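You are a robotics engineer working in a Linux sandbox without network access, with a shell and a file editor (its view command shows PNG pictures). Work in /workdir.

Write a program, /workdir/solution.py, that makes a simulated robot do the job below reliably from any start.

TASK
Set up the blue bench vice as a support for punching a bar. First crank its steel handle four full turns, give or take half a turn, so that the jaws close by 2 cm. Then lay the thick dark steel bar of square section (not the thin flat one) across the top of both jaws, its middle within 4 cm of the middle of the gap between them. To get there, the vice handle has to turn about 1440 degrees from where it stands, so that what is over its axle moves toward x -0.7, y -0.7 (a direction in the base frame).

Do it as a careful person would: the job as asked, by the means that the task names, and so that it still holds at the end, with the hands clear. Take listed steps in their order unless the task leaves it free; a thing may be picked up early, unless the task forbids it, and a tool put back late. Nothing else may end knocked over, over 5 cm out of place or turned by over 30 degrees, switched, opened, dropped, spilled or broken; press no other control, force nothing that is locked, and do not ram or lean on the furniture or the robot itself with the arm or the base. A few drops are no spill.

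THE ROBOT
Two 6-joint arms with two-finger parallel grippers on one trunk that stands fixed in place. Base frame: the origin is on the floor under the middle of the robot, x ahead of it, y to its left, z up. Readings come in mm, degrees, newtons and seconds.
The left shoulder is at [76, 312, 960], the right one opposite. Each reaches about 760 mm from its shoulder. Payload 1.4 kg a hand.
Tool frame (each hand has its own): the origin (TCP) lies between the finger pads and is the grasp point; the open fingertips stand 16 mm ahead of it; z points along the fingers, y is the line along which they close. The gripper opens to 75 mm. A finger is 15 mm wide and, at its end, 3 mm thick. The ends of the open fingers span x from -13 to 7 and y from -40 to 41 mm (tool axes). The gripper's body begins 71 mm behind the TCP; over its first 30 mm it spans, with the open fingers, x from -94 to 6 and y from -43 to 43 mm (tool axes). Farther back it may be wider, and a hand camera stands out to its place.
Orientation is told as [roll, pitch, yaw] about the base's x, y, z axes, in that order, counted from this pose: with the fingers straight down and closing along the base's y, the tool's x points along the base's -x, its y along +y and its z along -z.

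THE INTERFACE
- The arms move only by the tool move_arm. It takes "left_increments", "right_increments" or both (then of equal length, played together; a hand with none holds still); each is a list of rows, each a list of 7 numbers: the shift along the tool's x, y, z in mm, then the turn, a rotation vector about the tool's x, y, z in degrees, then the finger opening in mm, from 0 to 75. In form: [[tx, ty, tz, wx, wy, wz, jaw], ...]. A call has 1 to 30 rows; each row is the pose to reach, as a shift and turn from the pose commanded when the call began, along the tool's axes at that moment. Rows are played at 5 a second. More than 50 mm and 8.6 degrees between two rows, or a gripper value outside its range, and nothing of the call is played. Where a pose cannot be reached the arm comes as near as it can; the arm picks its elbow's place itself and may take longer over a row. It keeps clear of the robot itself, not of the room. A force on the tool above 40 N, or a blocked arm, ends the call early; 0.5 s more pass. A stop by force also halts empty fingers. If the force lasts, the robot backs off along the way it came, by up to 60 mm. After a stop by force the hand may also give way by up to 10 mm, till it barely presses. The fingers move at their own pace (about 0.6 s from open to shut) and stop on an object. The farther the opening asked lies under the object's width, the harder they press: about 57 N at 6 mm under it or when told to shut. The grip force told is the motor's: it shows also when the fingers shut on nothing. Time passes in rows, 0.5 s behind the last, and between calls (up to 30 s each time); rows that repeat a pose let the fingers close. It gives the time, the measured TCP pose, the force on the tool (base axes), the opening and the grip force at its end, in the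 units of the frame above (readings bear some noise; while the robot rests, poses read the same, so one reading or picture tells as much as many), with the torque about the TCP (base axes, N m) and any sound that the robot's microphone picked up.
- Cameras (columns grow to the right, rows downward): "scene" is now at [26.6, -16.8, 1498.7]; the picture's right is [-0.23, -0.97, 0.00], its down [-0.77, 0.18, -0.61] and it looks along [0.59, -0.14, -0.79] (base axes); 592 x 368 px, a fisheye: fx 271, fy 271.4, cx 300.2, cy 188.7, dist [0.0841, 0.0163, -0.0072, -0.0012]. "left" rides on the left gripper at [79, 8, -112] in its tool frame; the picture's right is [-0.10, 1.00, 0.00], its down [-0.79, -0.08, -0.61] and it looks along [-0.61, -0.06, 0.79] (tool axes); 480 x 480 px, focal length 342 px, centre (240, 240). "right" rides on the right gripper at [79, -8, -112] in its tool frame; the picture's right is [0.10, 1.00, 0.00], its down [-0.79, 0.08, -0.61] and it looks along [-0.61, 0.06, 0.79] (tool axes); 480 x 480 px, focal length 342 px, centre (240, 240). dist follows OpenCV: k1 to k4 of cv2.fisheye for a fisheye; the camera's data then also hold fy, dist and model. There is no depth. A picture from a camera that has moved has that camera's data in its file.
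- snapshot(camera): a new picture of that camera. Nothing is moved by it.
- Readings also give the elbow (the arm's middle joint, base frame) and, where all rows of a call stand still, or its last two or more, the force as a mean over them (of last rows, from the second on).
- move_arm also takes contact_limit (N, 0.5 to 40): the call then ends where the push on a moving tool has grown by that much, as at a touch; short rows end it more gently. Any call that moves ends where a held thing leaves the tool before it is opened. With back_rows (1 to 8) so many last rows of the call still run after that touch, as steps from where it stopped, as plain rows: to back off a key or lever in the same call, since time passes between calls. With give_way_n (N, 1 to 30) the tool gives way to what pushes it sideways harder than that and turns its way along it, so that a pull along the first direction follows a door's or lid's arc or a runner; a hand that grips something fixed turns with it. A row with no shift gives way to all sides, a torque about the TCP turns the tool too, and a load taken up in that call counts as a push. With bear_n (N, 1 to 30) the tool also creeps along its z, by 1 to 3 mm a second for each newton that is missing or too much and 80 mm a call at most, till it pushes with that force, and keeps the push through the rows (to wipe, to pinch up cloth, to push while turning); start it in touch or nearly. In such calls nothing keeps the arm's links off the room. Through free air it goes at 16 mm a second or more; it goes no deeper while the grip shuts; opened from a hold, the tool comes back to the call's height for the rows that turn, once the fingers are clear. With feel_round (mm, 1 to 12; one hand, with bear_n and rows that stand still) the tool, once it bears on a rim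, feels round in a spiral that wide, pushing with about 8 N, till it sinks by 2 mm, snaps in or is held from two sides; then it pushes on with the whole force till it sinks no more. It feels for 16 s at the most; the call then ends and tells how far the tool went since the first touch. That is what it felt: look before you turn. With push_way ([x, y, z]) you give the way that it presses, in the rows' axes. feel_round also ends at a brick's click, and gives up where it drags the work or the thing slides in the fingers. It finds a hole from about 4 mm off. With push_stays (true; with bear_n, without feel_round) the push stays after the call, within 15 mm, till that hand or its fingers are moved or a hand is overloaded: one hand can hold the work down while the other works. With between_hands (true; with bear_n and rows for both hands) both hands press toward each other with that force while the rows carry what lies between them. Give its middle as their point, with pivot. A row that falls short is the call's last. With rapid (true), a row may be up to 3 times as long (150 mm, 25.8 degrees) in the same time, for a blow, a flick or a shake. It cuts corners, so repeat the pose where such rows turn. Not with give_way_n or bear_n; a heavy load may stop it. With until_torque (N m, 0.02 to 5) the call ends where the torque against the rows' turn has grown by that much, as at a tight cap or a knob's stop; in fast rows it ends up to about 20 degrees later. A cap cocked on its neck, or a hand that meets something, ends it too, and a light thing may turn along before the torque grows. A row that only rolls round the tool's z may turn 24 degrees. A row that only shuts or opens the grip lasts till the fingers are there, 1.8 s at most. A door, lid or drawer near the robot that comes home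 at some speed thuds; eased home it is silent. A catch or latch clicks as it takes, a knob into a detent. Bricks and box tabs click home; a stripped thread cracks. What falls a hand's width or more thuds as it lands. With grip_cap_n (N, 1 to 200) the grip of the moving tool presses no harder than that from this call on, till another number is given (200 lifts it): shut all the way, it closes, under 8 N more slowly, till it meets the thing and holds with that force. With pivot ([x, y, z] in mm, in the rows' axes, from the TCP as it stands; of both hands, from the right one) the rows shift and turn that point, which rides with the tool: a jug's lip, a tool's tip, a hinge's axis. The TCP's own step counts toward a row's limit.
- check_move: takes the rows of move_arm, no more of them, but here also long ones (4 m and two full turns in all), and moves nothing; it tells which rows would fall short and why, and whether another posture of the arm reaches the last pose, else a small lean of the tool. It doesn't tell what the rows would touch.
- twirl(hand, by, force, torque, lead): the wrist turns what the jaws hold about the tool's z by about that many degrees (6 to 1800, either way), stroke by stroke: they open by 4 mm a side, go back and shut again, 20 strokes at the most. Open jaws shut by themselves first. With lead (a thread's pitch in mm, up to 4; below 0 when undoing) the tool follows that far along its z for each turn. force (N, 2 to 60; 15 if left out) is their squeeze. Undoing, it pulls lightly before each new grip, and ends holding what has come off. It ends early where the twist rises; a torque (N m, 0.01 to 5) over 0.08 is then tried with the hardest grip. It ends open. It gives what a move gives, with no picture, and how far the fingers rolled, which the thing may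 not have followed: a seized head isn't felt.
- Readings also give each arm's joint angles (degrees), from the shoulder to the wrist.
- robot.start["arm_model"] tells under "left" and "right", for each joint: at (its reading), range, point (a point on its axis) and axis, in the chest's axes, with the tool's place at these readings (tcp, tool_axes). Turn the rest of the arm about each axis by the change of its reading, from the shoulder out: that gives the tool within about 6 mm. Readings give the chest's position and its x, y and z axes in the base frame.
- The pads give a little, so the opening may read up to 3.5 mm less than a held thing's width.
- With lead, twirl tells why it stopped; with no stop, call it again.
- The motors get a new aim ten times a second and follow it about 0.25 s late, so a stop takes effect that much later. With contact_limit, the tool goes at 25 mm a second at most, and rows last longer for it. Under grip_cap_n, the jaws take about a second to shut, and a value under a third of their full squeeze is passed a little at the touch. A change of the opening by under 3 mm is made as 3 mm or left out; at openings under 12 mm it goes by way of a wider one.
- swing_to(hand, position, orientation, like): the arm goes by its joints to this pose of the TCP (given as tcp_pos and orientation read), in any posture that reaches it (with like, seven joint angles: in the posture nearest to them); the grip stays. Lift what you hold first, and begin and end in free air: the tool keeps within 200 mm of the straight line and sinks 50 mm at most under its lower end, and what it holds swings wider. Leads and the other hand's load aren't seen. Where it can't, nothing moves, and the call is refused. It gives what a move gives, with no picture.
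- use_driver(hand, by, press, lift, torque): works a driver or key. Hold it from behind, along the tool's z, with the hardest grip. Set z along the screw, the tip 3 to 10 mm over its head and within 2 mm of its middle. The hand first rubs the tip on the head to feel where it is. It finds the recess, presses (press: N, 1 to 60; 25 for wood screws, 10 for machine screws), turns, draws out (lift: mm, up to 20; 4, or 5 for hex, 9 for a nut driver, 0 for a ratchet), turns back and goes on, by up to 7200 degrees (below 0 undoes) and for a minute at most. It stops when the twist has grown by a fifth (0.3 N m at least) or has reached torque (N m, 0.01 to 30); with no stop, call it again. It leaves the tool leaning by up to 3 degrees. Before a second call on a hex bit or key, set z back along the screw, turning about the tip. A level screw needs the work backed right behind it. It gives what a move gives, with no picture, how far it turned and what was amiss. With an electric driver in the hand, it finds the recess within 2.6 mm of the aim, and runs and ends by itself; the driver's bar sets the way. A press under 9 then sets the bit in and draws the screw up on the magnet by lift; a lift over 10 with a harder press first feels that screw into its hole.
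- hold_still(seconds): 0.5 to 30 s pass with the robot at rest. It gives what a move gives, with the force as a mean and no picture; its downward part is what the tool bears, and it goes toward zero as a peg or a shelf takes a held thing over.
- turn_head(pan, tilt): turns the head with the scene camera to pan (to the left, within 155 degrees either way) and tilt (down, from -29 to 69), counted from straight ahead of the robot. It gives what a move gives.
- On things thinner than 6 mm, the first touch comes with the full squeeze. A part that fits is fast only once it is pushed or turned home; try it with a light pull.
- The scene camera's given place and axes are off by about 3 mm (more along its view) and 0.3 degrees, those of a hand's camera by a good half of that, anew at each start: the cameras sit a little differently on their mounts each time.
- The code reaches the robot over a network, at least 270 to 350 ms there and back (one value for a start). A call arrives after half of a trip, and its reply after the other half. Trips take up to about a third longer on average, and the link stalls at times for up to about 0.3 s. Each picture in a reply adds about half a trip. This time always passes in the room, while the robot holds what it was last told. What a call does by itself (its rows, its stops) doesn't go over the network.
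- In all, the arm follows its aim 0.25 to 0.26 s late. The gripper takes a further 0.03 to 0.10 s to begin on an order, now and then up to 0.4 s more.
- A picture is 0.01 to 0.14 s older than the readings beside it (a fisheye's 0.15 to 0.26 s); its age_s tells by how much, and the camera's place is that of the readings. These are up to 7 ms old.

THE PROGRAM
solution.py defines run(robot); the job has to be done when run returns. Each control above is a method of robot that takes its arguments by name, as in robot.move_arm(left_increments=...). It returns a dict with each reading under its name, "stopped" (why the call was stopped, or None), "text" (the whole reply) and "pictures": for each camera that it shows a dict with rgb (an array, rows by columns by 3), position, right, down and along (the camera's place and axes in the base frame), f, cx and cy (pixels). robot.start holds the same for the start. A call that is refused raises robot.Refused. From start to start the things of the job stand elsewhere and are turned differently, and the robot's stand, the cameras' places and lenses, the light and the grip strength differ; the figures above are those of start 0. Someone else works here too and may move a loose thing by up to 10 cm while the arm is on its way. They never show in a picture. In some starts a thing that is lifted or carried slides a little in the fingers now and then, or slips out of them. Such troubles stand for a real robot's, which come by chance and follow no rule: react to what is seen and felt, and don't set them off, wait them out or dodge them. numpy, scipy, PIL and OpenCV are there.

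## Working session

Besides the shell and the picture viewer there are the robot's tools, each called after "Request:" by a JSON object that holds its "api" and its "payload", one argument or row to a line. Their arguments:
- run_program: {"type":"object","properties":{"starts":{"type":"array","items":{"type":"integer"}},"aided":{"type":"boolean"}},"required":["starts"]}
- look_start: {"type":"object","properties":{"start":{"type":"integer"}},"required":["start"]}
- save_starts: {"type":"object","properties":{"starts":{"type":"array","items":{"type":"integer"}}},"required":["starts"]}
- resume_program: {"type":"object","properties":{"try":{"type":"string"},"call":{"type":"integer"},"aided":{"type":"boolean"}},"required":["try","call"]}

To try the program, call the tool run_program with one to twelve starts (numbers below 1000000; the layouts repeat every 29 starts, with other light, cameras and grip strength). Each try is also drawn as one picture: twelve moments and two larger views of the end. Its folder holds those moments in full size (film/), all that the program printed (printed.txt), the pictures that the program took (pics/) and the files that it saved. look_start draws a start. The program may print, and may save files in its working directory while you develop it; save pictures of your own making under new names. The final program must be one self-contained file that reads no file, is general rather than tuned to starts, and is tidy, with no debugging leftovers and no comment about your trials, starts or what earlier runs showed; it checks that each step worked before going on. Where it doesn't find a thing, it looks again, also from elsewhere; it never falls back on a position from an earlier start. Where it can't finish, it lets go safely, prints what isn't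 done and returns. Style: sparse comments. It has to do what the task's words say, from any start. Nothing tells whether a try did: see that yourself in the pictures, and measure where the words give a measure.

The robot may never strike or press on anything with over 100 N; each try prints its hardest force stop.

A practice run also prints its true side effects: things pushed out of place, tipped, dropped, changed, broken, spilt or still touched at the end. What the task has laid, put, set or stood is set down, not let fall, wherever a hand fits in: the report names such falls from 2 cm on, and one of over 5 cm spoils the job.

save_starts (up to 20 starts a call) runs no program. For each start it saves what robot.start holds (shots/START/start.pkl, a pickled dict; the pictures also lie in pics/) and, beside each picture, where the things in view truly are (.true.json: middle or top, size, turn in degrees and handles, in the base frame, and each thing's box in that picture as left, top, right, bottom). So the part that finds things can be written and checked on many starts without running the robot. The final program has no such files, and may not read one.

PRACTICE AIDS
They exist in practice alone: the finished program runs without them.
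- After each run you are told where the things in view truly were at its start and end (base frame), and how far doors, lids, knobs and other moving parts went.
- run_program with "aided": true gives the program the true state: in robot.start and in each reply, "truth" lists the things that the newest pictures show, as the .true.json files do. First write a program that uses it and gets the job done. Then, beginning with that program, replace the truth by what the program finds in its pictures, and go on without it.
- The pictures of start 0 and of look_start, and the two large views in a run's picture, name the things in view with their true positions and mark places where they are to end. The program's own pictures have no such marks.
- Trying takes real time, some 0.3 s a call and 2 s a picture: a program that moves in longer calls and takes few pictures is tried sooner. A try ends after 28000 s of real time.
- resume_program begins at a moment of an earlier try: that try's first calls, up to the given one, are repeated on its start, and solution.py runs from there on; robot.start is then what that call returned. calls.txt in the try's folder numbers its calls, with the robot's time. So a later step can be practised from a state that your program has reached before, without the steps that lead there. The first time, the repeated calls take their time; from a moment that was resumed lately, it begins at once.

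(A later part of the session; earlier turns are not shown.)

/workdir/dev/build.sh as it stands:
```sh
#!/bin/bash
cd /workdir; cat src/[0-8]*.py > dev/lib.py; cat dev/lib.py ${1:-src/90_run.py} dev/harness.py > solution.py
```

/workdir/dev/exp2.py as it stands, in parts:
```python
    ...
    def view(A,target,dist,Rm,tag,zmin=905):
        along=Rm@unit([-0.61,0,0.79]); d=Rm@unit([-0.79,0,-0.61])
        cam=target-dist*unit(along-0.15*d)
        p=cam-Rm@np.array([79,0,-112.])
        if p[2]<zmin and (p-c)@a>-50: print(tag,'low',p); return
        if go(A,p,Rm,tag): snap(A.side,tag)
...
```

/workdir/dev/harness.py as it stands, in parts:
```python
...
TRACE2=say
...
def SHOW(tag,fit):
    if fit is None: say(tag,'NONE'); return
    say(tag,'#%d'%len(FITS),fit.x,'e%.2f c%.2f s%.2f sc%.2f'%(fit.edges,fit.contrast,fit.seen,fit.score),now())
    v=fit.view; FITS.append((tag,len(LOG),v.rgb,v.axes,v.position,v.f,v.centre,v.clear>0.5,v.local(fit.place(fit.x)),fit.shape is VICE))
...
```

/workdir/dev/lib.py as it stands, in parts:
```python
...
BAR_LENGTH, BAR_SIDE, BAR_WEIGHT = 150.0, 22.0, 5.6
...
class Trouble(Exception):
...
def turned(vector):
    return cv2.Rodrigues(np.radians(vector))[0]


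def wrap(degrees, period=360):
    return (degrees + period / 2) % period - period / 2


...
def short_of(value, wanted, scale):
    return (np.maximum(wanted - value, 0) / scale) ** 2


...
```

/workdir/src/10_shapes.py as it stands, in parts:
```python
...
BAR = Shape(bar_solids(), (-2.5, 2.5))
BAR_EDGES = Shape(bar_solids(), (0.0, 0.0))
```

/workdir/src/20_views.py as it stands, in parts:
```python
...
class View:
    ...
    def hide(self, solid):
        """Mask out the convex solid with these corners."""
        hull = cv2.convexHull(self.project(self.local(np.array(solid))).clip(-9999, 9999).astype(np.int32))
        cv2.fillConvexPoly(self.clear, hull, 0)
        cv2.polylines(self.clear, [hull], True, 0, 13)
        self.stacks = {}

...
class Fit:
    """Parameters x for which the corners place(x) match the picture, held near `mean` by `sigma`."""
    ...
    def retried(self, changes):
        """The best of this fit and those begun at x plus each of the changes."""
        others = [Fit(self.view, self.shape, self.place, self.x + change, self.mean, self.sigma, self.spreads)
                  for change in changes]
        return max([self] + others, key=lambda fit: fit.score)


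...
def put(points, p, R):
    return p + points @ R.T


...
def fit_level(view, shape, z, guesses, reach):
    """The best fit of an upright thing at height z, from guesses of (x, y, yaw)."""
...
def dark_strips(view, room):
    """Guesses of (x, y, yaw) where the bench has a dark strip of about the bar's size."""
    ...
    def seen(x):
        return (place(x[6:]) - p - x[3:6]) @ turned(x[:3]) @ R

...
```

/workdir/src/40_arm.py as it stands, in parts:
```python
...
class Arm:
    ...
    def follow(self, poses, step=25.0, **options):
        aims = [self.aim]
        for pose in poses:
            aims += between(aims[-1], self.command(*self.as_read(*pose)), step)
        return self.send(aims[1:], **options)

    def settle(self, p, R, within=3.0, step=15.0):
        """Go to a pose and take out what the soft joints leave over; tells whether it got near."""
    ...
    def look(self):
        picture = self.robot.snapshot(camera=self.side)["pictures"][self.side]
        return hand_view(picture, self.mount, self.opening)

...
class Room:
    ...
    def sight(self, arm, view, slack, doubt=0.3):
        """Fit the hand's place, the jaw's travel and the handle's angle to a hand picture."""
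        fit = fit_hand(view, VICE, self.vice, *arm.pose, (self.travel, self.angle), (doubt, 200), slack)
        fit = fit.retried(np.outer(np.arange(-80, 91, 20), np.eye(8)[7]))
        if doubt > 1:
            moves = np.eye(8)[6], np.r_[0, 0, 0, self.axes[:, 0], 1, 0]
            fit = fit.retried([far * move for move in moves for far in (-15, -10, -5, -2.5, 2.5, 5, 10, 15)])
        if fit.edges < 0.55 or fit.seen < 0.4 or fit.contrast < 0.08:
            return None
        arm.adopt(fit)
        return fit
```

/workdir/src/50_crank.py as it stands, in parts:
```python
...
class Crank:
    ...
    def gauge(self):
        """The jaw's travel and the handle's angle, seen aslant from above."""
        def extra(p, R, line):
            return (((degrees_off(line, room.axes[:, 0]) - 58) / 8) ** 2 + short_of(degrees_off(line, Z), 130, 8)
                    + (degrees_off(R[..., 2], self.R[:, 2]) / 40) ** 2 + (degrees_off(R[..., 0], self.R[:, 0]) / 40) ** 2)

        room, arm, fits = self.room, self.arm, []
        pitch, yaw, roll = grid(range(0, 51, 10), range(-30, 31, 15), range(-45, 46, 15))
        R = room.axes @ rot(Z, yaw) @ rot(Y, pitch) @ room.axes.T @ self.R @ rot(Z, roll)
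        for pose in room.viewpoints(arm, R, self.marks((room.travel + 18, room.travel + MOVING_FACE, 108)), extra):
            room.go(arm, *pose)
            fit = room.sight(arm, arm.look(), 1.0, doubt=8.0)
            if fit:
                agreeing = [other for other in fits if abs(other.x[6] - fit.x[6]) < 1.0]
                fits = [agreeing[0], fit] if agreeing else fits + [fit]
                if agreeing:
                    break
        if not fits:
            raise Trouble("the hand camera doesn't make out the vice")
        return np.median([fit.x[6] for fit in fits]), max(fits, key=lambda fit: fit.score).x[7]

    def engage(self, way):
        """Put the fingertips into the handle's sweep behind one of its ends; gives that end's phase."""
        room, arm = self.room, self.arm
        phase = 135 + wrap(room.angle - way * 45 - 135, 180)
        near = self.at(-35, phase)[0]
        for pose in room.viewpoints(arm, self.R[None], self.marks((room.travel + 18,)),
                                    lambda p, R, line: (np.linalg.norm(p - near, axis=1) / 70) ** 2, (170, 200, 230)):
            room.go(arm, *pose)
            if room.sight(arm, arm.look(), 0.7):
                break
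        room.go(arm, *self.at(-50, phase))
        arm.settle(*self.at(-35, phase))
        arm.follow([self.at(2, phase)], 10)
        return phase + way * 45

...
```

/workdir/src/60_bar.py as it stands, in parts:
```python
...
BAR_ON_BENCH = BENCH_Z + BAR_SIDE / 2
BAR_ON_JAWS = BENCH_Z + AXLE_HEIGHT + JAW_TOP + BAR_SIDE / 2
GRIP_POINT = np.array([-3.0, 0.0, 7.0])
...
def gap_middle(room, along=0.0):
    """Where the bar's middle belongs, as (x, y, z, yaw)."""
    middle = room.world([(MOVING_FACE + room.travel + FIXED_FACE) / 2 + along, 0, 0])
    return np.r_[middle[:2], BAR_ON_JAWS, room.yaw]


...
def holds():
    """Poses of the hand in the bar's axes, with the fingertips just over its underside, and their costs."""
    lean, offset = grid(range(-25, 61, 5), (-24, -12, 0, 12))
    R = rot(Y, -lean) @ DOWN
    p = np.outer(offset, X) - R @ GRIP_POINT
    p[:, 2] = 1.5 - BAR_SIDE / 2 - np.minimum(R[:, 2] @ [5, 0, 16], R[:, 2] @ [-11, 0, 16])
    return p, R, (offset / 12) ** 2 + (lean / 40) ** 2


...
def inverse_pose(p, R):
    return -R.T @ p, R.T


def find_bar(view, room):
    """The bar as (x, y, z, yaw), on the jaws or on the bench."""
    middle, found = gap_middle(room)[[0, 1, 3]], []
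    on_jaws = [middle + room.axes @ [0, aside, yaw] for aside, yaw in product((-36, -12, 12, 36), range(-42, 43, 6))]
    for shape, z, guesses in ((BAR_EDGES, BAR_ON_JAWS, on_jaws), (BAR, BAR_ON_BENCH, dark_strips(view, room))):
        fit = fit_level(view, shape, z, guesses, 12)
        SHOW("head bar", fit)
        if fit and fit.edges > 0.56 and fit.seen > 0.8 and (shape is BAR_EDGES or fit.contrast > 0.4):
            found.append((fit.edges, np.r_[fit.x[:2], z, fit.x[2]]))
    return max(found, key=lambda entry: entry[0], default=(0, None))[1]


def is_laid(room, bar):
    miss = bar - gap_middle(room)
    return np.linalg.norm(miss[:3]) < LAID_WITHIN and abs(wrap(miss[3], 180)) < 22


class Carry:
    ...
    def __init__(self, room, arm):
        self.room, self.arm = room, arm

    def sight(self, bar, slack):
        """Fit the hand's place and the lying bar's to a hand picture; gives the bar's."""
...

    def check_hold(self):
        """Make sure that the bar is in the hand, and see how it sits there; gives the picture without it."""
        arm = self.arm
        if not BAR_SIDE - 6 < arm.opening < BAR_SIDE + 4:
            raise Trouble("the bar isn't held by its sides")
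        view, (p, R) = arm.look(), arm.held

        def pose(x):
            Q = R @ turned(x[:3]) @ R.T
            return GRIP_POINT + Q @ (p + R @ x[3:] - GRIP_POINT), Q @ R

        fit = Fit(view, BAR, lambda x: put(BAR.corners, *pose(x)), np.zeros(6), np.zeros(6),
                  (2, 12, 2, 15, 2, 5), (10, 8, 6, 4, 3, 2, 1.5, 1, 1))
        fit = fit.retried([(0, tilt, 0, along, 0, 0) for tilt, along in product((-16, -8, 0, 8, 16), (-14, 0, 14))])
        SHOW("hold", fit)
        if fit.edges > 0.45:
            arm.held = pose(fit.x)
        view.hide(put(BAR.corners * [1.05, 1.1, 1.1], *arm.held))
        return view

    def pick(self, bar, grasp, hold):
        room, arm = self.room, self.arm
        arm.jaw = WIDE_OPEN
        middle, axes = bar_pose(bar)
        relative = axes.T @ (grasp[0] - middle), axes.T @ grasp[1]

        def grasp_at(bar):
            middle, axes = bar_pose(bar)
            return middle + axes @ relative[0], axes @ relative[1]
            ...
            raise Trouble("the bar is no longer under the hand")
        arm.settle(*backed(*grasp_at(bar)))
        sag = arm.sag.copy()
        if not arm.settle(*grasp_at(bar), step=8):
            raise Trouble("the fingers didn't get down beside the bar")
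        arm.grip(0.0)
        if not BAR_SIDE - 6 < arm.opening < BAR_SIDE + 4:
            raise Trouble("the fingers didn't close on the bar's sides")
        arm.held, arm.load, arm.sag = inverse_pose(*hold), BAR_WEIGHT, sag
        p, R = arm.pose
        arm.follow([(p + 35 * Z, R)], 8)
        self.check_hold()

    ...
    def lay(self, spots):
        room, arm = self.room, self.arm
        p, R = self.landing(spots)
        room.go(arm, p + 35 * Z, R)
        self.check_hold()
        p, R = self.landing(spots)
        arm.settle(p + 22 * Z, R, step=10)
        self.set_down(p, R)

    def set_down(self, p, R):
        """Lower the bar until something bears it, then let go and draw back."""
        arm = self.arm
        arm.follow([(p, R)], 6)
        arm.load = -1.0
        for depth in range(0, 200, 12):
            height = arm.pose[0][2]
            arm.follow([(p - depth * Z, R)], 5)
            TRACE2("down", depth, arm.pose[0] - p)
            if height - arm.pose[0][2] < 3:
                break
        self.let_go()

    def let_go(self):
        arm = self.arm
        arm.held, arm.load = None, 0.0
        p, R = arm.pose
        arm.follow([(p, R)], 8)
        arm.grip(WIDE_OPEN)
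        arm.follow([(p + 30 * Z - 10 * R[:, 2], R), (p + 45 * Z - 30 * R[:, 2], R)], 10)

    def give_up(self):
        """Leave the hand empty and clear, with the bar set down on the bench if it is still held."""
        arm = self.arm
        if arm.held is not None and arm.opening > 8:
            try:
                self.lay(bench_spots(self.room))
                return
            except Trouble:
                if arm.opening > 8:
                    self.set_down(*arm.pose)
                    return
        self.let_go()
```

```bash
cd /workdir; cat dev/t_head.py dev/t_hold.py dev/sf.py dev/util.py dev/t_plan.py; cat runs/009_start0/trace.txt | cut -c1-220
```

```text
from sf import *
import lib,glob,time,os
lib.SHOW=lambda t,f:LAST.append(f); LAST=[]
def cases(runs,shots):
    for run in runs:
        S,L,F=load(run); tr={}
        if 'truth' not in S: continue
        for t in S['truth']: tr[t['name']]=t
        h=tr['vice handle']; room=(*h['pivot'][:2],heading(h['axis']))
        for k,(nm,kw,r) in enumerate(L):
            if nm=='miss': continue
            for t in r.get('truth',[]): tr[t['name']]=t
            if nm=='snapshot' and kw['camera']=='scene':
                yield f'{run}.{k}',r['pictures']['scene'],room,tr['vice jaw']['now'],dict(tr['square steel bar'])
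    for s in shots:
        T=truth(s); h=T['vice handle']
        if 'square steel bar' in T: yield f's{s}',start(s)['pictures']['scene'],(*h['pivot'][:2],heading(h['axis'])),0,T['square steel bar']
if __name__=='__main__':
    runs=[os.path.basename(r) for a in sys.argv[1:] if a!='s' for r in sorted(glob.glob('../runs/'+a))]
    ims=[]
    for name,pic,rm,travel,b in cases(runs,[1,10,14,26,27,29,30,38,39] if 's' in sys.argv else []):
        room=Room(*rm); room.travel=travel; v=overhead(pic); LAST.clear(); t0=time.time()
        bar=find_bar(v,room); true=np.r_[b['centre'],b['yaw']]
        ref=fit_level(v,BAR,true[2],[true[[0,1,3]]],6)
        err=None if bar is None else np.r_[bar[:3]-true[:3],wrap(bar[3]-true[3],180)]
        bad=err is None or np.abs(err).max()>12
        print('BAD' if bad else '   ',name,err,' '.join('e%.2f c%.2f'%(f.edges,f.contrast) for f in LAST if f),'| true e%.2f c%.2f'%(ref.edges,ref.contrast),'%.1fs'%(time.time()-t0))
        if bad: ims.append(draw(v,BAR,v.local(put(BAR.corners,*bar_pose(true))),200,None,name))
    if ims: save(ims[:42],7)
from sf import *
import glob,os
hp,hR,_=holds()
for run in [os.path.basename(r) for a in sys.argv[1:] for r in sorted(glob.glob('../runs/'+a))]:
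    S,L,F=load(run); plans=[l for l in open(f'../runs/{run}/trace.txt') if ' plan ' in l or ' hold #' in l]
    for l in plans:
        if ' plan ' in l:
            lean=float(l.split('lean')[1].split()[0]); hx=float(l.split('hold [')[1].split()[0])
            k=np.argmin(abs(np.degrees(np.arcsin(hR[:,0,2]))-lean)+abs(hp[:,0]-hx)); p,R=inverse_pose(hp[k],hR[k]); continue
        i=int(l.split('#')[1].split()[0]); tag,n,rgb,axes,pos,f,c,clear,V,isv=F[i]
        op=[r for nm,kw,r in L[:n] if nm=='move_arm'][-1][L[n-1][1]['camera']+'_opening']
        view=hand_view(L[n-1][2]['pictures'][L[n-1][1]['camera']],(axes,pos),op)
        def pose(x):
            Q = R @ turned(x[:3]) @ R.T
            return GRIP_POINT + Q @ (p + R @ x[3:] - GRIP_POINT), Q @ R
        fs=[Fit(view, BAR_EDGES, lambda x: put(BAR.corners, *pose(x)), (0,t,0,a,0,0), np.zeros(6),(1.5, 5, 1.5, 8, 2, 3), (6, 4, 3, 2, 1.5, 1, 1)) for t,a in [(0,0)]+list(product((-12,-6,0,6,12),(-12,0,12)))]
        b=max(fs,key=lambda f:f.score)
        print(run,i,lean,'nominal',fs[0].x,'%.2f %.2f'%(fs[0].edges,fs[0].score),'best',b.x,'%.2f %.2f'%(b.edges,b.score))
from lib import *
from util import *
import sys
def load(run): return pickle.load(open(f'/workdir/runs/{run}/log.pkl','rb'))
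if __name__=='__main__':
    ims=[]
    for a in sys.argv[1:]:
        run,_,sel=a.partition(':'); S,L,F=load(run)
        for k in ([int(x) for x in sel.split(',')] if sel else range(len(F))):
            tag,n,rgb,axes,pos,f,c,clear,V,isv=F[k]; v=View(rgb,axes,pos,f,c,clear)
            ims.append(draw(v,VICE if isv else BAR,V,380,(0,0,480) if rgb.shape[0]==480 else None,f'{run} {k} {tag}'))
    save(ims,4)
import pickle,json,numpy as np,cv2
from PIL import Image
from mont import mont
np.set_printoptions(precision=1,suppress=True,linewidth=200)
def start(s): return pickle.load(open(f'/workdir/shots/{s}/start.pkl','rb'))
def truth(s): return {x['name']:x for x in json.load(open(f'/workdir/shots/{s}/pics/000_scene.true.json'))['things']}
def draw(view,shape,V,size=360,box=None,tag=''):
    _,uv,_=shape.outline(V,view,2)
    if box is None:
        c=(uv.min(0)+uv.max(0))/2; w=int((uv.max(0)-uv.min(0)).max()*1.3+10); box=(c[0]-w/2,c[1]-w/2,w)
    x,y,w=box; k=size/w
    im=(255*(view.rgb/255.)**0.75*(0.7+0.3*view.clear[...,None])).astype(np.uint8)
    im=cv2.warpAffine(im,np.array([[k,0,-k*x],[0,k,-k*y]]),(size,size),flags=cv2.INTER_CUBIC)
    for u in (uv-(x,y))*k:
        if np.abs(u).max()<5000: cv2.circle(im,(int(round(u[0])),int(round(u[1]))),0,(255,0,0),-1)
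    cv2.putText(im,tag,(5,18),0,0.5,(255,255,0),1)
    return im
def save(ims,cols,name='v'): Image.fromarray(mont(ims,cols)).save(f'/workdir/pics/{name}.png')
from lib import *
from util import *
import time,sys
class Rb:
    def __init__(s,d): s.start=d
for s in range(29):
    d=start(s); T=truth(s); h=T['vice handle']; room=Room(*h['pivot'][:2],heading(h['axis']))
    arms=[Arm(Rb(d),x) for x in ('left','right')]; t0=time.time()
    arm,R=crank_stance(room,arms)
    out='%2d %s %s %s |'%(s,arm.side[0],np.round(100*room.axes.T@R@FINGER_FORWARD[0]),np.round(100*room.axes.T@R@X))
    b=T['square steel bar']; bar=np.r_[b['centre'],b['yaw']]; room.travel=20
    for k in range(2):
        try: arm,grasp,hold,spots=plan_move(room,arms,bar,np.zeros)
        except Trouble as e: out+=str(e); break
        q,m=arm.reach(*grasp); rel=rot(Z,bar[3]).T@grasp[1]@hold[1].T
        out+=' %s lean %d off %d m %d sl %d/%d cl %d -> %s %d |'%(arm.side[0],np.degrees(np.arcsin(hold[1][0,2])).round(),(hold[0]+hold[1]@GRIP_POINT)[0].round(),m,wrap(heading(rel[:,0]),180).round(),np.degrees(np.arcsin(rel[2,1])).round(),room.clearance(arm,q,56,2),room.local(spots[0][0][:3])[:2].round(),spots[0][0][3]-room.yaw)
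        bar=spots[0][0]
        if bar[2]>800: break
    print(out,'%.1fs'%(time.time()-t0))
[4] head vice #0 [562.3 162.1 -44.9] e0.70 c0.39 s1.00 sc0.90 [-0.0, -0.0, [507.0, -153.0, 771.0], 62.0, 0]
[4] stance left [ 95.   -8.3 -30.1] [ 31.8 -86.8  38.3]
[6] vice #1 [ 2.  -2.1  1.1  1.3  1.8  1.   1.4  0.2] e0.74 c0.36 s0.95 sc0.92 [-0.0, -0.0, [507.0, -153.0, 771.0], 62.0, 0]
[8] vice #2 [ 0.1 -0.3 -0.4 -0.3  0.9 -0.8  1.2  0.7] e0.74 c0.39 s0.93 sc0.93 [-0.0, -0.0, [507.0, -153.0, 771.0], 62.0, 0]
[10] vice #3 [-0.8  0.5  0.5 -0.  -3.9  2.8  1.1 -0.1] e0.70 c0.42 s0.90 sc0.90 [-0.0, -0.0, [507.0, -153.0, 771.0], 62.0, 0]
[13] settle True miss [-0.1  0.3 -0.3] [-0.1  0.2  0. ] sag [ 0.5 -0.8 -2.9] [-0.   0.6  0.2] err [ 1.  -1.1  3.1] [ 1.2 -1.9  1.2]
[66] push True n 51 angle 1439 miss min [ -6.1  -7.1 -10.7] max [ 3.5  9.2 13.8] force [0.2 1.5] [3.1 6.7] [1435.7, 19.9, [507.0, -153.0, 771.0], 62.0, 0]
[68] vice #4 [   0.8   -0.5   -0.6   -1.     4.2   -2.9   20.7 1436.1] e0.72 c0.38 s0.95 sc0.91 [1435.7, 19.9, [507.0, -153.0, 771.0], 62.0, 0]
[70] vice #5 [  -0.2   -0.3   -0.1   -1.8   -1.5   -0.6   20.6 1436.3] e0.73 c0.37 s0.97 sc0.92 [1435.7, 19.9, [507.0, -153.0, 771.0], 62.0, 0]
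[73] head bar #6 [570.8  67.8 -11.2] e0.35 c0.03 s1.00 sc0.37 [1435.7, 19.9, [507.0, -153.0, 771.0], 62.0, 0]
[73] head bar #7 [ 506.6 -150.3   62.2] e0.81 c0.30 s1.00 sc0.97 [1435.7, 19.9, [507.0, -153.0, 771.0], 62.0, 0]
[73] plan right hold [-3.   0.   6.5] lean 0 q [ 21.8  63.5   0.   54.   62.5  90.  -40.5] 25.511770482772476 to [ 128. -290.  -39.] -25
[75] bar #8 [   0.6    3.9   -2.6    1.4   -2.4    3.5  505.9 -149.3   65.3] e0.83 c0.17 s1.00 sc0.92 [1435.7, 19.9, [507.0, -153.0, 771.0], 62.0, 0]
[78] settle True miss [ 0.5  0.4 -0.3] [ 0.   0.1 -0.1] sag [-0.3 -0.6 -3. ] [-0.4  0.3  0. ] err [ 1.4 -2.4  3.5] [ 0.6  3.9 -2.6]
[79] bar #9 [  -0.9    0.     0.    -1.    -0.2   -1.1  507.8 -149.    65.3] e0.82 c0.16 s1.00 sc0.92 [1435.7, 19.9, [507.0, -153.0, 771.0], 62.0, 0]
[80] settle True miss [-0.3 -0.2 -0.7] [0.3 0.2 0.1] sag [-0.3 -0.6 -3. ] [-0.4  0.3  0. ] err [ 0.4 -2.6  2.3] [-0.3  3.9 -2.6]
[84] settle True miss [-1.5 -0.6 -3.5] [-0.4  0.3  0. ] sag [ -4.   -3.  -12.7] [0.2 1.  0. ] err [ 0.4 -2.6  2.3] [-0.3  3.9 -2.6]
[85] grip 0.0 21.9 [ 502.4 -149.   779.8]
[87] hold #10 [-0.4 -2.9  1.5 -0.3  2.2  0.1] e0.70 c0.08 s0.50 sc0.75 [1435.7, 19.9, [496.0, -150.0, 790.0], 63.0, 2]
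[89] hold #11 [ 0.  -0.1  0.   0.2  0.1  0.6] e0.68 c0.06 s0.51 sc0.71 [1435.7, 19.9, [446.0, -142.0, 791.0], 105.0, 5]
[93] settle True miss [1.6 0.7 4.7] [ 0.1 -0.6 -0.2] sag [0.2 0.7 4.9] [-0.2 -0.5  0. ] err [ 0.4 -2.6  2.3] [-0.3  3.9 -2.6]
[95] down 0 [ 2.6  3.5 10.5]
[97] grip 56.0 55.9 [ 454.4 -132.3  788.3]
[101] head bar #12 [571.   67.4 -11. ] e0.35 c0.01 s1.00 sc0.36 [1435.7, 19.9, [451.0, -139.0, 771.0], 105.0, 0]
[101] head bar #13 [ 450.7 -136.   105.5] e0.83 c0.28 s1.00 sc0.98 [1435.7, 19.9, [451.0, -139.0, 771.0], 105.0, 0]
[101] plan left hold [-6.5  0.   6.5] lean 35 q [ 45.   61.2   0.   62.4  25.1  73.6 -24.9] 36.594101430618544 to [73.6 -0.  87. ] 0
[103] bar #14 [   1.6   -3.1    0.4   -0.3    0.     2.6  450.8 -136.   105. ] e0.91 c0.40 s0.91 sc1.11 [1435.7, 19.9, [451.0, -139.0, 771.0], 105.0, 0]
[106] settle True miss [-0.8  1.1 -2.4] [ 0.   0.3 -0. ] sag [ 1.2  1.7 -2.9] [0.1 0.4 0.1] err [-0.3  0.   2.6] [ 1.6 -3.1  0.4]
[107] bar #15 [  -0.2   -0.2   -0.1   -0.6   -0.8   -1.9  452.  -134.6  105.2] e0.91 c0.32 s0.80 sc1.08 [1435.7, 19.9, [451.0, -139.0, 771.0], 105.0, 0]
[108] settle True miss [ 0.  -0.2  0.2] [-0.1 -0.1 -0.1] sag [ 1.2  1.7 -2.9] [0.1 0.4 0.1] err [-0.9 -0.8  0.7] [ 1.4 -3.3  0.3]
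[111] settle True miss [-1.6  1.5 -1.2] [0.4 0.3 0.1] sag [-1.1 -0.7 -6.3] [0.2 0.2 0. ] err [-0.9 -0.8  0.7] [ 1.4 -3.3  0.3]
[112] grip 0.0 21.9 [ 450.3 -130.8  778.6]
[114] hold #16 [ 0.1  0.6  0.4 -0.5  0.1 -0.2] e0.91 c0.62 s0.70 sc1.17 [1435.7, 19.9, [447.0, -132.0, 781.0], 105.0, 3]
[116] hold #17 [ 0.2 -0.6  0.2 -0.2  0.3  0.7] e0.81 c-0.04 s0.70 sc0.79 [1435.7, 19.9, [586.0, 117.0, 919.0], 150.0, 1]
[116] vice REJECTED #18 [   0.9    1.6    0.2    2.2   -1.2   -1.9   21.2 1436.3] e0.78 c0.43 s0.30 sc0.99 [1435.7, 19.9, [586.0, 117.0, 919.0], 150.0, 1]
[118] hold #19 [ 0.2 -1.3  0.7 -0.2  0.9  1.8] e0.83 c0.51 s0.70 sc1.05 [1435.7, 19.9, [533.0, 47.0, 942.0], 165.0, 0]
[118] vice #20 [  -0.1    1.2    0.1    2.3    0.8    0.3   21.  1487. ] e0.72 c0.42 s0.54 sc0.93 [1435.7, 19.9, [533.0, 47.0, 942.0], 165.0, 0]
[120] hold #21 [-0.2  1.8 -1.1  0.4 -1.4 -2.5] e0.91 c0.17 s0.70 sc1.01 [1435.7, 19.9, [608.0, 107.0, 932.0], 134.0, 1]
[122] settle True miss [-0.9  1.1  1.1] [-0.2 -0.1  0.4] sag [ 3.6 -2.4  8.2] [-0.2 -1.2 -0.1] err [1.4 0.1 1.1] [ 1.3 -2.   0.4]
[124] down 0 [ 0.9 -1.2 -0.1]
[126] grip 56.0 55.9 [611.1 112.4 904.2]
[130] head bar #22 [577.3 112.5 -38.7] e0.39 c0.34 s1.00 sc0.57 [1435.7, 19.9, [612.0, 108.0, 899.0], 142.0, 0]
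[130] head bar #23 [830.2 -15.5  31.6] e0.39 c0.20 s1.00 sc0.51 [1435.7, 19.9, [612.0, 108.0, 899.0], 142.0, 0]
[132] head bar #24 [614.4 113.4 -38.1] e0.71 c0.10 s1.00 sc0.76 [1435.7, 19.9, [612.0, 108.0, 899.0], 142.0, 0]
```

```bash
cd /workdir; cat runs/009_start10/trace.txt | cut -c1-220; ls runs/009_start0 runs/009_start0/film; cat runs/009_start0/printed.txt
```

```text
[4] head vice #0 [ 517.2 -283.7  -89.8] e0.71 c0.37 s1.00 sc0.90 [-0.0, -0.0, [297.0, -384.0, 771.0], 157.0, 0]
[4] stance right [ 95.8  25.7 -13.1] [ 51.1 -57.   64.3]
[6] vice #1 [  1.3   2.1  -0.1  17.4 -10.6 -11.9   1.4  -0.1] e0.72 c0.38 s0.82 sc0.89 [-0.0, -0.0, [297.0, -384.0, 771.0], 157.0, 0]
[8] vice #2 [ -0.   -0.8  -1.2  -5.   -1.    2.2   1.9 -36.3] e0.75 c0.32 s0.86 sc0.92 [-0.0, -0.0, [297.0, -384.0, 771.0], 157.0, 0]
[10] vice #3 [-0.7 -0.4 -0.9 -0.3 -0.8  4.4  1.7  0.3] e0.70 c0.42 s0.81 sc0.91 [-0.0, -0.0, [297.0, -384.0, 771.0], 157.0, 0]
[13] settle True miss [ 0.  -0.1 -0.3] [ 0.1 -0.   0.2] sag [1.4 0.3 6.2] [ 0.4 -0.6  0.1] err [ 12.1 -12.3  -5.3] [ 0.6  1.  -2.2]
[65] push True n 50 angle 1407 miss min [-4.5 -7.4 -6.3] max [4.5 6.6 9.7] force [1.2 2.3] [4.2 4.6] [1408.6, 19.6, [297.0, -384.0, 771.0], 157.0, 0]
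[67] vice #4 [   0.4    1.4    2.5    6.2    4.    -7.9   20.6 1407.9] e0.72 c0.39 s0.85 sc0.91 [1408.6, 19.6, [297.0, -384.0, 771.0], 157.0, 0]
[69] vice #5 [   0.4   -0.8   -1.3   -6.9   -2.     3.1   21.1 1408.2] e0.75 c0.33 s1.00 sc0.92 [1408.6, 19.6, [297.0, -384.0, 771.0], 157.0, 0]
[72] head bar #6 [ 548.7 -321.1  -97.5] e0.27 c0.06 s1.00 sc0.31 [1408.6, 19.6, [297.0, -384.0, 771.0], 157.0, 0]
[72] head bar #7 [ 302.9 -382.7  -23.1] e0.90 c0.28 s1.00 sc1.05 [1408.6, 19.6, [297.0, -384.0, 771.0], 157.0, 0]
[72] plan right hold [-2.4  0.   7.4] lean -5 q [-19.5  27.5   0.  121.8  35.7  89.7   3.6] 52.316198508701916 to [73.8  0.  87. ] 0
[74] bar #8 [   4.7    6.8   -1.3   12.5    1.8    7.8  297.4 -383.5  -21.5] e0.77 c0.26 s1.00 sc0.89 [1408.6, 19.6, [297.0, -384.0, 771.0], 157.0, 0]
[76] settle True miss [ 1.4  0.6 -1. ] [-0.3 -0.3  0.4] sag [0. 0. 0.] [0. 0. 0.] err [12.5  1.8  7.8] [ 4.7  6.8 -1.3]
[77] bar #9 [  -0.4    0.1    0.1   -2.6    1.3    1.8  301.9 -385.9  -21.8] e0.80 c0.18 s1.00 sc0.90 [1408.6, 19.6, [297.0, -384.0, 771.0], 157.0, 0]
[79] settle True miss [0.2 0.6 0.3] [ 0.  -0.2  0.2] sag [ 3.3 -1.7 -1. ] [-0.  -0.1  0. ] err [9.9 3.1 9.7] [ 4.3  6.9 -1.3]
[83] settle True miss [-5.6  2.4 -5.1] [ 0.9  1.  -0.1] sag [-11.2   4.5 -15.2] [0.8 1.4 0.3] err [9.9 3.1 9.7] [ 4.3  6.9 -1.3]
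[84] grip 0.0 21.8 [ 305.5 -387.9  783.6]
[86] hold #10 [  2.   24.2   2.3  -0.4   2.1 -17.7] e0.44 c0.25 s0.56 sc0.52 [1408.6, 19.6, [300.0, -387.0, 796.0], 157.0, 2]
[89] hold #11 [ -3.2  40.4   0.5 -11.5   0.3 -24.7] e0.64 c-0.20 s0.47 sc0.41 [1408.6, 19.6, [506.0, -337.0, 920.0], -92.0, 8]
[89] vice REJECTED #12 [  -4.    -1.2   -0.7   -4.    -6.6  -19.9   21.7 1414.2] e0.63 c0.29 s0.34 sc0.76 [1408.6, 19.6, [506.0, -337.0, 920.0], -92.0, 8]
[91] hold #13 [  1.5   1.5  -0.7 -15.2  -1.7  -3.1] e0.70 c0.07 s0.49 sc0.73 [1408.6, 19.6, [414.0, -360.0, 994.0], -77.0, 18]
[91] vice #14 [  -0.1   -2.6   -1.    -1.6  -11.9  -17.9   21.3 1469.7] e0.64 c0.37 s0.77 sc0.80 [1408.6, 19.6, [414.0, -360.0, 994.0], -77.0, 18]
[94] hold #15 [  0.7   5.   -1.  -27.1  -1.3   4.1] e0.68 c0.30 s0.40 sc0.82 [1408.6, 19.6, [516.0, -372.0, 961.0], 90.0, 37]
[98] settle True miss [0.5 3.6 0.8] [0.8 0.  0.5] sag [-6.6 -3.6 -8.3] [-1.3  1.9 -0.4] err [ 8.3 -8.9 -8.2] [ 4.3  4.2 -2.2]
[100] down 0 [-1.3 -6.5 14.6]
[101] down 12 [ -0.4 -11.1   6.9]
[102] down 24 [ -0.1 -16.3  -4.4]
[103] down 36 [  0.2 -20.8 -18.7]
[104] down 48 [  0.7 -21.6 -28.6]
[105] down 60 [  1.3 -22.1 -32.8]
[106] down 72 [  1.7 -22.4 -43.6]
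[107] down 84 [  2.2 -22.6 -44.1]
[109] grip 56.0 55.7 [ 524.2 -438.3  888.7]
[113] head bar #16 [ 524.9 -345.   -62.6] e0.26 c0.14 s1.00 sc0.34 [1408.6, 19.6, [541.0, -641.0, 777.0], 124.0, 6]
[113] head bar #17 [ 845.2 -632.5   85.4] e0.49 c0.25 s1.00 sc0.62 [1408.6, 19.6, [541.0, -641.0, 777.0], 124.0, 6]
[115] head bar #18 [ 531.8 -354.5  -66.8] e0.28 c0.16 s1.00 sc0.37 [1408.6, 19.6, [541.0, -641.0, 777.0], 124.0, 6]
[115] head bar #19 [ 209.3 -735.2  -64.8] e0.55 c0.47 s1.00 sc0.78 [1408.6, 19.6, [541.0, -641.0, 777.0], 124.0, 6]
runs/009_start0:
calls.txt
film
film.png
log.pkl
pics
printed.txt
solution.py
trace.txt

runs/009_start0/film:
00_0s.png
01_16s.png
02_41s.png
03_58s.png
04_75s.png
05_99s.png
06_118s.png
07_143s.png
08_170s.png
09_193s.png
10_244s.png
11_247s.png
Done: the jaws are closed by 4 turns and the bar lies across them.
```

```bash
cd /workdir/dev; python sf.py 009_start10:1,2,3,4,5,12,14,10
```

```text
(no output)
```

View /workdir/pics/v.png

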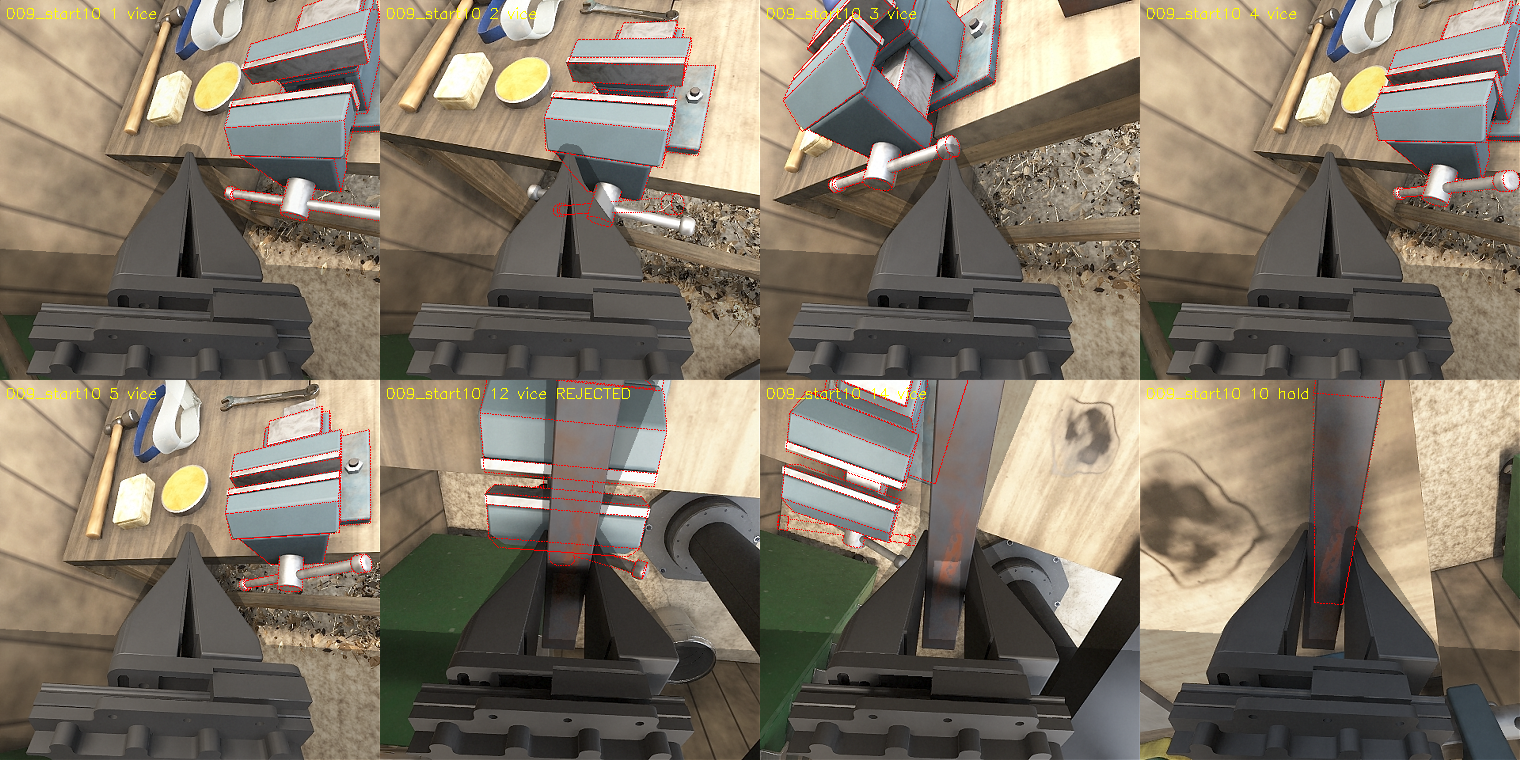

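```bash
cd /workdir; python - <<'E'
import re
p='src/60_bar.py'; s=open(p).read()
s=s.replace("""    return p, R, (offset / 12) ** 2 + (lean / 40) ** 2
""","""    end_out_of_view = short_of(lean - offset, 15, 7)
    return p, R, (offset / 12) ** 2 + (lean / 40) ** 2 + end_out_of_view
""")
old=s[s.index("def find_bar"):s.index("def is_laid")]
new='''def find_bar(view, room):
    """The bar as (x, y, z, yaw), on the jaws or on the bench."""
    middle = gap_middle(room)[[0, 1, 3]]
    guesses = [middle + room.axes @ [0, aside, yaw] for aside, yaw in product((-36, -12, 12, 36), range(-42, 43, 6))]
    on_jaws = fit_level(view, BAR_EDGES, BAR_ON_JAWS, guesses, 12)
    on_bench = fit_level(view, BAR, BAR_ON_BENCH, dark_strips(view, room), 12)
    SHOW("head bar", on_jaws)
    SHOW("head bar", on_bench)
    found = [(fit.edges - least, np.r_[fit.x[:2], z, fit.x[2]])
             for fit, z, least, contrast in ((on_jaws, BAR_ON_JAWS, 0.56, 0.0), (on_bench, BAR_ON_BENCH, 0.64, 0.8))
             if fit and fit.edges > least and fit.seen > 0.8 and fit.contrast >= contrast]
    return max(found, key=lambda entry: entry[0], default=(0, None))[1]


'''
s=s.replace(old,new)
open(p,'w').write(s)
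E
bash dev/build.sh; cd dev; python t_head.py '008*' '009*' s
```

```text
    008_start10.3 [ 6.   1.2  0.  -0.1] e0.44 c0.00 e0.91 c1.36 | true e0.91 c1.36 2.5s
    008_start2.3 [-3.9 -4.1  0.  -0.7] e0.37 c0.00 e0.84 c1.34 | true e0.84 c1.34 2.8s
    008_start2.85 [-3.8 -4.2  0.  -0.7] e0.35 c0.00 e0.83 c1.34 | true e0.83 c1.34 2.5s
    008_start23.3 [ 0.8  5.6  0.  -0.7] e0.46 c0.00 e0.77 c1.36 | true e0.77 c1.36 2.5s
    008_start27.3 [0.4 8.1 0.  0.5] e0.41 c0.00 e0.82 c1.51 | true e0.82 c1.51 2.5s
    009_start0.3 [-0.4  2.6  0.   0.2] e0.37 c0.00 e0.81 c1.55 | true e0.81 c1.55 2.4s
    009_start0.73 [-0.4  2.7  0.   0.2] e0.39 c0.00 e0.81 c1.51 | true e0.81 c1.51 2.3s
    009_start0.101 [-0.3  3.2  0.   0.5] e0.40 c0.00 e0.83 c1.39 | true e0.83 c1.39 2.4s
    009_start0.130 [-0.5  4.2  0.   0.2] e0.66 c0.00 e0.68 c0.78 | true e0.65 c0.32 2.4s
    009_start0.132 [0.5 4.9 0.  0. ] e0.70 c0.00 e0.46 c1.23 | true e0.70 c0.49 2.5s
    009_start10.3 [ 6.   1.2  0.  -0.1] e0.43 c0.00 e0.91 c1.36 | true e0.91 c1.36 2.4s
    009_start10.72 [ 5.9  1.3  0.  -0.1] e0.45 c0.00 e0.90 c1.39 | true e0.90 c1.39 2.4s
BAD 009_start10.113 None e0.37 c0.00 e0.49 c2.43 | true e0.55 c0.37 2.4s
BAD 009_start10.115 None e0.41 c0.00 e0.56 c2.29 | true e0.51 c0.49 2.4s
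    009_start23.3 [ 0.8  5.6  0.  -0.7] e0.46 c0.00 e0.77 c1.36 | true e0.77 c1.36 2.1s
    009_start23.73 [ 1.   5.5  0.  -0.7] e0.40 c0.00 e0.76 c1.37 | true e0.76 c1.37 2.3s
    009_start23.75 [ 1.7  3.7  0.  -1. ] e0.46 c0.00 e0.77 c1.27 | true e0.77 c1.28 2.4s
    009_start23.79 [-0.7  5.6  0.  -0.1] e0.45 c0.00 e0.80 c1.30 | true e0.79 c1.30 2.2s
    009_start23.83 [ 1.4  5.6  0.  -0.6] e0.39 c0.00 e0.79 c1.34 | true e0.79 c1.34 2.4s
BAD s1 None e0.41 c0.00 e0.58 c1.06 | true e0.81 c1.26 2.3s
    s10 [ 7.3 -0.6  0.  -0.2] e0.40 c0.00 e0.90 c1.37 | true e0.90 c1.37 2.3s
BAD s14 None e0.38 c0.00 e0.54 c1.35 | true e0.74 c0.93 2.4s
BAD s26 None e0.39 c0.00 e0.43 c1.42 | true e0.65 c1.71 2.5s
    s27 [-4.3  5.8  0.   0.4] e0.53 c0.00 e0.78 c1.49 | true e0.78 c1.49 2.4s
    s29 [ 9.1 -0.5  0.   0.2] e0.45 c0.00 e0.66 c1.41 | true e0.66 c1.41 1.9s
BAD s30 None e0.40 c0.00 e0.58 c1.06 | true e0.72 c1.22 1.5s
BAD s38 None e0.43 c0.00 e0.55 c2.09 | true e0.55 c1.03 1.6s
    s39 [-8.9  1.6  0.  -0.3] e0.40 c0.00 e0.88 c1.24 | true e0.88 c1.24 1.7s
```

View /workdir/pics/v.png

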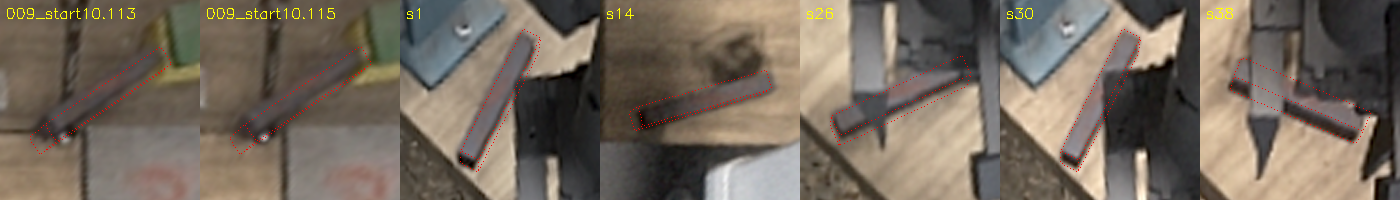

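```bash
cd /workdir; python - <<'E'
p='src/60_bar.py'; s=open(p).read()
old=s[s.index("    def check_hold"):s.index("    def pick(")]
new='''    def check_hold(self):
        """Make sure that the bar is in the hand, and see how it sits there; gives the picture without it."""
        arm = self.arm
        if not BAR_SIDE - 6 < arm.opening < BAR_SIDE + 4:
            raise Trouble("the bar isn't held by its sides")
        view, (p, R) = arm.look(), self.taken

        def pose(x):
            Q = R @ turned(x[:3]) @ R.T
            return GRIP_POINT + Q @ (p + R @ x[3:] - GRIP_POINT), Q @ R

        fit = Fit(view, BAR_EDGES, lambda x: put(BAR.corners, *pose(x)), np.zeros(6), np.zeros(6),
                  (1.5, 5, 1.5, 8, 2, 3), (6, 4, 3, 2, 1.5, 1, 1))
        fit = fit.retried([(0, tilt, 0, along, 0, 0) for tilt, along in product((-12, -6, 0, 6, 12), (-12, 0, 12))])
        SHOW("hold", fit)
        if fit.edges > 0.7:
            arm.held = pose(fit.x)
        view.hide(put(BAR.corners * [1.05, 1.1, 1.1], *arm.held))
        return view

'''
s=s.replace(old,new)
s=s.replace("""        self.room, self.arm = room, arm

    def sight(self, bar""","""        self.room, self.arm, self.taken = room, arm, arm.held

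    def sight(self, bar""")
s=s.replace("""        arm.held, arm.load, arm.sag = inverse_pose(*hold), BAR_WEIGHT, sag
        p, R = arm.pose
        arm.follow([(p + 35 * Z, R)], 8)
""","""        self.taken = inverse_pose(*hold)
        arm.held, arm.load, arm.sag = self.taken, BAR_WEIGHT, sag
        p, R = arm.pose
        arm.follow([(p + 50 * Z, R)], 8)
""")
s=s.replace("""        arm.settle(p + 22 * Z, R, step=10)
        self.set_down(p, R)

    def set_down(self, p, R):
        \"\"\"Lower the bar until something bears it, then let go and draw back.\"\"\"
        arm = self.arm
        arm.follow([(p, R)], 6)
        arm.load = -1.0
        for depth in range(0, 200, 12):
            height = arm.pose[0][2]
            arm.follow([(p - depth * Z, R)], 5)
            TRACE2("down", depth, arm.pose[0] - p)
            if height - arm.pose[0][2] < 3:
                break
        self.let_go()
""","""        arm.settle(p + 22 * Z, R, step=10)
        self.set_down(p, R, 22 if spots[0][0][2] == BAR_ON_JAWS else 60)

    def set_down(self, p, R, deepest):
        \"\"\"Lower the bar until something bears it, then let go and draw back.\"\"\"
        arm = self.arm
        arm.follow([(p, R)], 6)
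        arm.load = -1.0
        for depth in range(0, deepest + 40, 12):
            height = arm.pose[0][2]
            arm.follow([(p - depth * Z, R)], 5)
            TRACE2("down", depth, arm.pose[0] - p)
            if arm.pose[0][2] < p[2] - deepest:
                break
            if height - arm.pose[0][2] < 3:
                return self.let_go()
        arm.load = BAR_WEIGHT
        arm.follow([(p + 40 * Z, R)], 8)
        raise Trouble("nothing bears the bar where it should lie")
""")
s=s.replace("""                if arm.opening > 8:
                    self.set_down(*arm.pose)
                    return
""","""                if arm.opening > 8:
                    self.set_down(*arm.pose, 250)
                    return
""")
open(p,'w').write(s)

p='src/50_crank.py'; s=open(p).read()
old=s[s.index("            if fit:\n                agreeing"):s.index("    def engage")]
new='''            if not fit:
                continue
            for travel, angle in seen:
                if abs(fit.x[6] - travel) < 1.0 and abs(wrap(fit.x[7] - angle, 180)) < 8:
                    return (travel + fit.x[6]) / 2, angle
            seen.append(fit.x[6:])
        if not seen:
            raise Trouble("the hand camera doesn't make out the vice")
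        travels, angles = np.transpose(seen)
        return np.median(travels), min(angles, key=lambda angle: abs(wrap(angles - angle, 180)).sum())

'''
s=s.replace(old,new).replace("room, arm, fits = self.room, self.arm, []","room, arm, seen = self.room, self.arm, []")
open(p,'w').write(s)
p='src/40_arm.py'; s=open(p).read()
s=s.replace("fit.seen < 0.4 or fit.contrast < 0.08","fit.seen < (0.4 if arm.held is None else 0.25) or fit.contrast < 0.08")
open(p,'w').write(s)
E
bash dev/build.sh; cd dev; python t_plan.py
```

```text
 0 l [ 94.  -8. -34.] [ 25. -96.  15.] | r lean 15 off 0 m 47 sl 0/0 cl 26 -> [ 128. -230.] -25 | l lean 40 off 0 m 45 sl 0/0 cl 26 -> [74.  0.] 0 | 1.8s
 1 l [ 94.  -8. -34.] [ 25. -96.  15.] | l lean 40 off 0 m 49 sl 0/0 cl 26 -> [74.  0.] 0 | 0.8s
 2 l [ 93. -16. -34.] [ 26. -89.  37.] | r lean 15 off 0 m 20 sl 0/0 cl 26 -> [ 128. -170.] 0 | l lean 25 off 0 m 46 sl 0/0 cl 27 -> [74.  0.] 0 | 1.4s
 3 l [ 94.  -8. -34.] [ 25. -96.  15.] | l lean 55 off 0 m 58 sl 20/0 cl 18 -> [74.  0.] 0 | 0.7s
 4 l [ 93. -16. -34.] [ 26. -89.  37.] | r lean 20 off 0 m 29 sl 0/0 cl 27 -> [ 128. -170.] 0 | l lean 35 off 0 m 42 sl 0/0 cl 26 -> [74.  0.] 0 | 1.5s
 5 l [ 94.  -8. -34.] [ 25. -96.  15.] | l lean 40 off 0 m 26 sl 0/0 cl 25 -> [74.  0.] 0 | 0.7s
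 6 l [ 94.  -8. -34.] [ 25. -96.  15.] | l lean 40 off 0 m 47 sl 0/0 cl 25 -> [74.  0.] 0 | 0.7s
 7 l [ 95.  -0. -30.] [ 32. -93.  16.] | l lean 50 off 0 m 29 sl 0/0 cl 23 -> [74.  0.] 0 | 0.6s
 8 l [ 93. -16. -34.] [ 26. -89.  37.] | l lean 35 off 0 m 38 sl 0/0 cl 26 -> [74.  0.] 0 | 0.7s
 9 l [ 95.  -0. -30.] [ 32. -93.  16.] | r lean 15 off 0 m 46 sl 0/0 cl 26 -> [ 128. -230.] -25 | l lean 50 off 0 m 37 sl 0/0 cl 23 -> [74.  0.] 0 | 1.0s
10 r [ 96.  26. -13.] [ 51. -57.  64.] | r lean 15 off 0 m 30 sl 0/0 cl 26 -> [74. -0.] 0 | 0.7s
11 l [ 95.  -0. -30.] [ 32. -93.  16.] | r lean 15 off 0 m 24 sl 0/0 cl 26 -> [ 128. -230.] -25 | l lean 50 off 0 m 37 sl 0/0 cl 23 -> [74.  0.] 0 | 1.0s
12 l [ 93. -16. -34.] [ 26. -89.  37.] | l lean 25 off 0 m 18 sl 0/0 cl 27 -> [74.  0.] 0 | 1.4s
13 l [ 94.  -8. -34.] [ 25. -96.  15.] | r lean 15 off 0 m 64 sl 0/0 cl 26 -> [ 128. -230.] -25 | l lean 40 off 0 m 45 sl 0/0 cl 26 -> [74.  0.] 0 | 1.8s
14 r [ 93.  34. -17.] [ 58. -51.  63.] | r lean 15 off 0 m 19 sl 0/0 cl 26 -> [74. -0.] 0 | 1.1s
15 l [ 94.   8. -34.] [ 41. -90.  15.] | r lean 15 off 0 m 49 sl 0/0 cl 26 -> [ 128. -170.] 0 | l lean 40 off 0 m 25 sl 0/0 cl 26 -> [74.  0.] 0 | 1.6s
16 l [ 95.  -0. -30.] [ 32. -93.  16.] | l lean 50 off -24 m 15 sl -10/0 cl 19 -> [74.  0.] 0 | 1.1s
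17 l [ 94.  -8. -34.] [ 25. -96.  15.] | l lean 40 off 0 m 32 sl 0/0 cl 26 -> [74.  0.] 0 | 1.1s
18 l [ 93. -16. -34.] [ 26. -89.  37.] | r lean 15 off 0 m 40 sl 0/0 cl 26 -> [ 128. -170.] 0 | l lean 35 off 0 m 42 sl 0/0 cl 26 -> [74.  0.] 0 | 2.0s
19 l [ 96.  -8. -26.] [ 23. -96.  17.] | l lean 45 off -12 m 19 sl 20/12 cl 18 -> [74.  0.] 0 | 1.1s
20 l [ 95.  -0. -30.] [ 32. -93.  16.] | r lean 15 off 0 m 44 sl 0/0 cl 26 -> [ 128. -290.] 25 | l lean 50 off 0 m 36 sl 0/0 cl 23 -> [74.  0.] 0 | 1.8s
21 l [ 94.  -8. -34.] [ 25. -96.  15.] | l lean 45 off -12 m 13 sl 0/12 cl 20 -> [74.  0.] 0 | 1.2s
22 l [ 95.  -0. -30.] [ 32. -93.  16.] | r lean 15 off 0 m 26 sl 0/0 cl 26 -> [ 128. -230.] -25 | l lean 50 off 0 m 37 sl 0/0 cl 23 -> [74.  0.] 0 | 1.7s
23 l [ 97.   9. -22.] [ 39. -90.  19.] | r lean 15 off 0 m 40 sl 0/0 cl 26 -> [ 128. -290.] -25 | l lean 60 off 0 m 27 sl 0/0 cl 20 -> [74.  0.] 0 | 1.5s
24 l [ 95.  -0. -30.] [ 32. -93.  16.] | r lean 25 off 0 m 19 sl 10/0 cl 27 -> [ 128. -290.] 25 | l lean 50 off 0 m 36 sl 0/0 cl 23 -> [74.  0.] 0 | 1.7s
25 l [ 94.  -8. -34.] [ 25. -96.  15.] | l lean 40 off 0 m 16 sl 20/12 cl 23 -> [74.  0.] 0 | 1.1s
26 l [ 93. -16. -34.] [ 26. -89.  37.] | l lean 25 off 0 m 45 sl 0/0 cl 27 -> [74.  0.] 0 | 1.3s
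27 l [ 94. -25. -22.] [ 29. -58.  76.] | l lean 15 off 0 m 58 sl 0/0 cl 26 -> [74.  0.] 0 | 1.0s
28 l [ 93. -16. -34.] [ 26. -89.  37.] | l lean 25 off 0 m 39 sl 0/0 cl 27 -> [74.  0.] 0 | 1.2s
```

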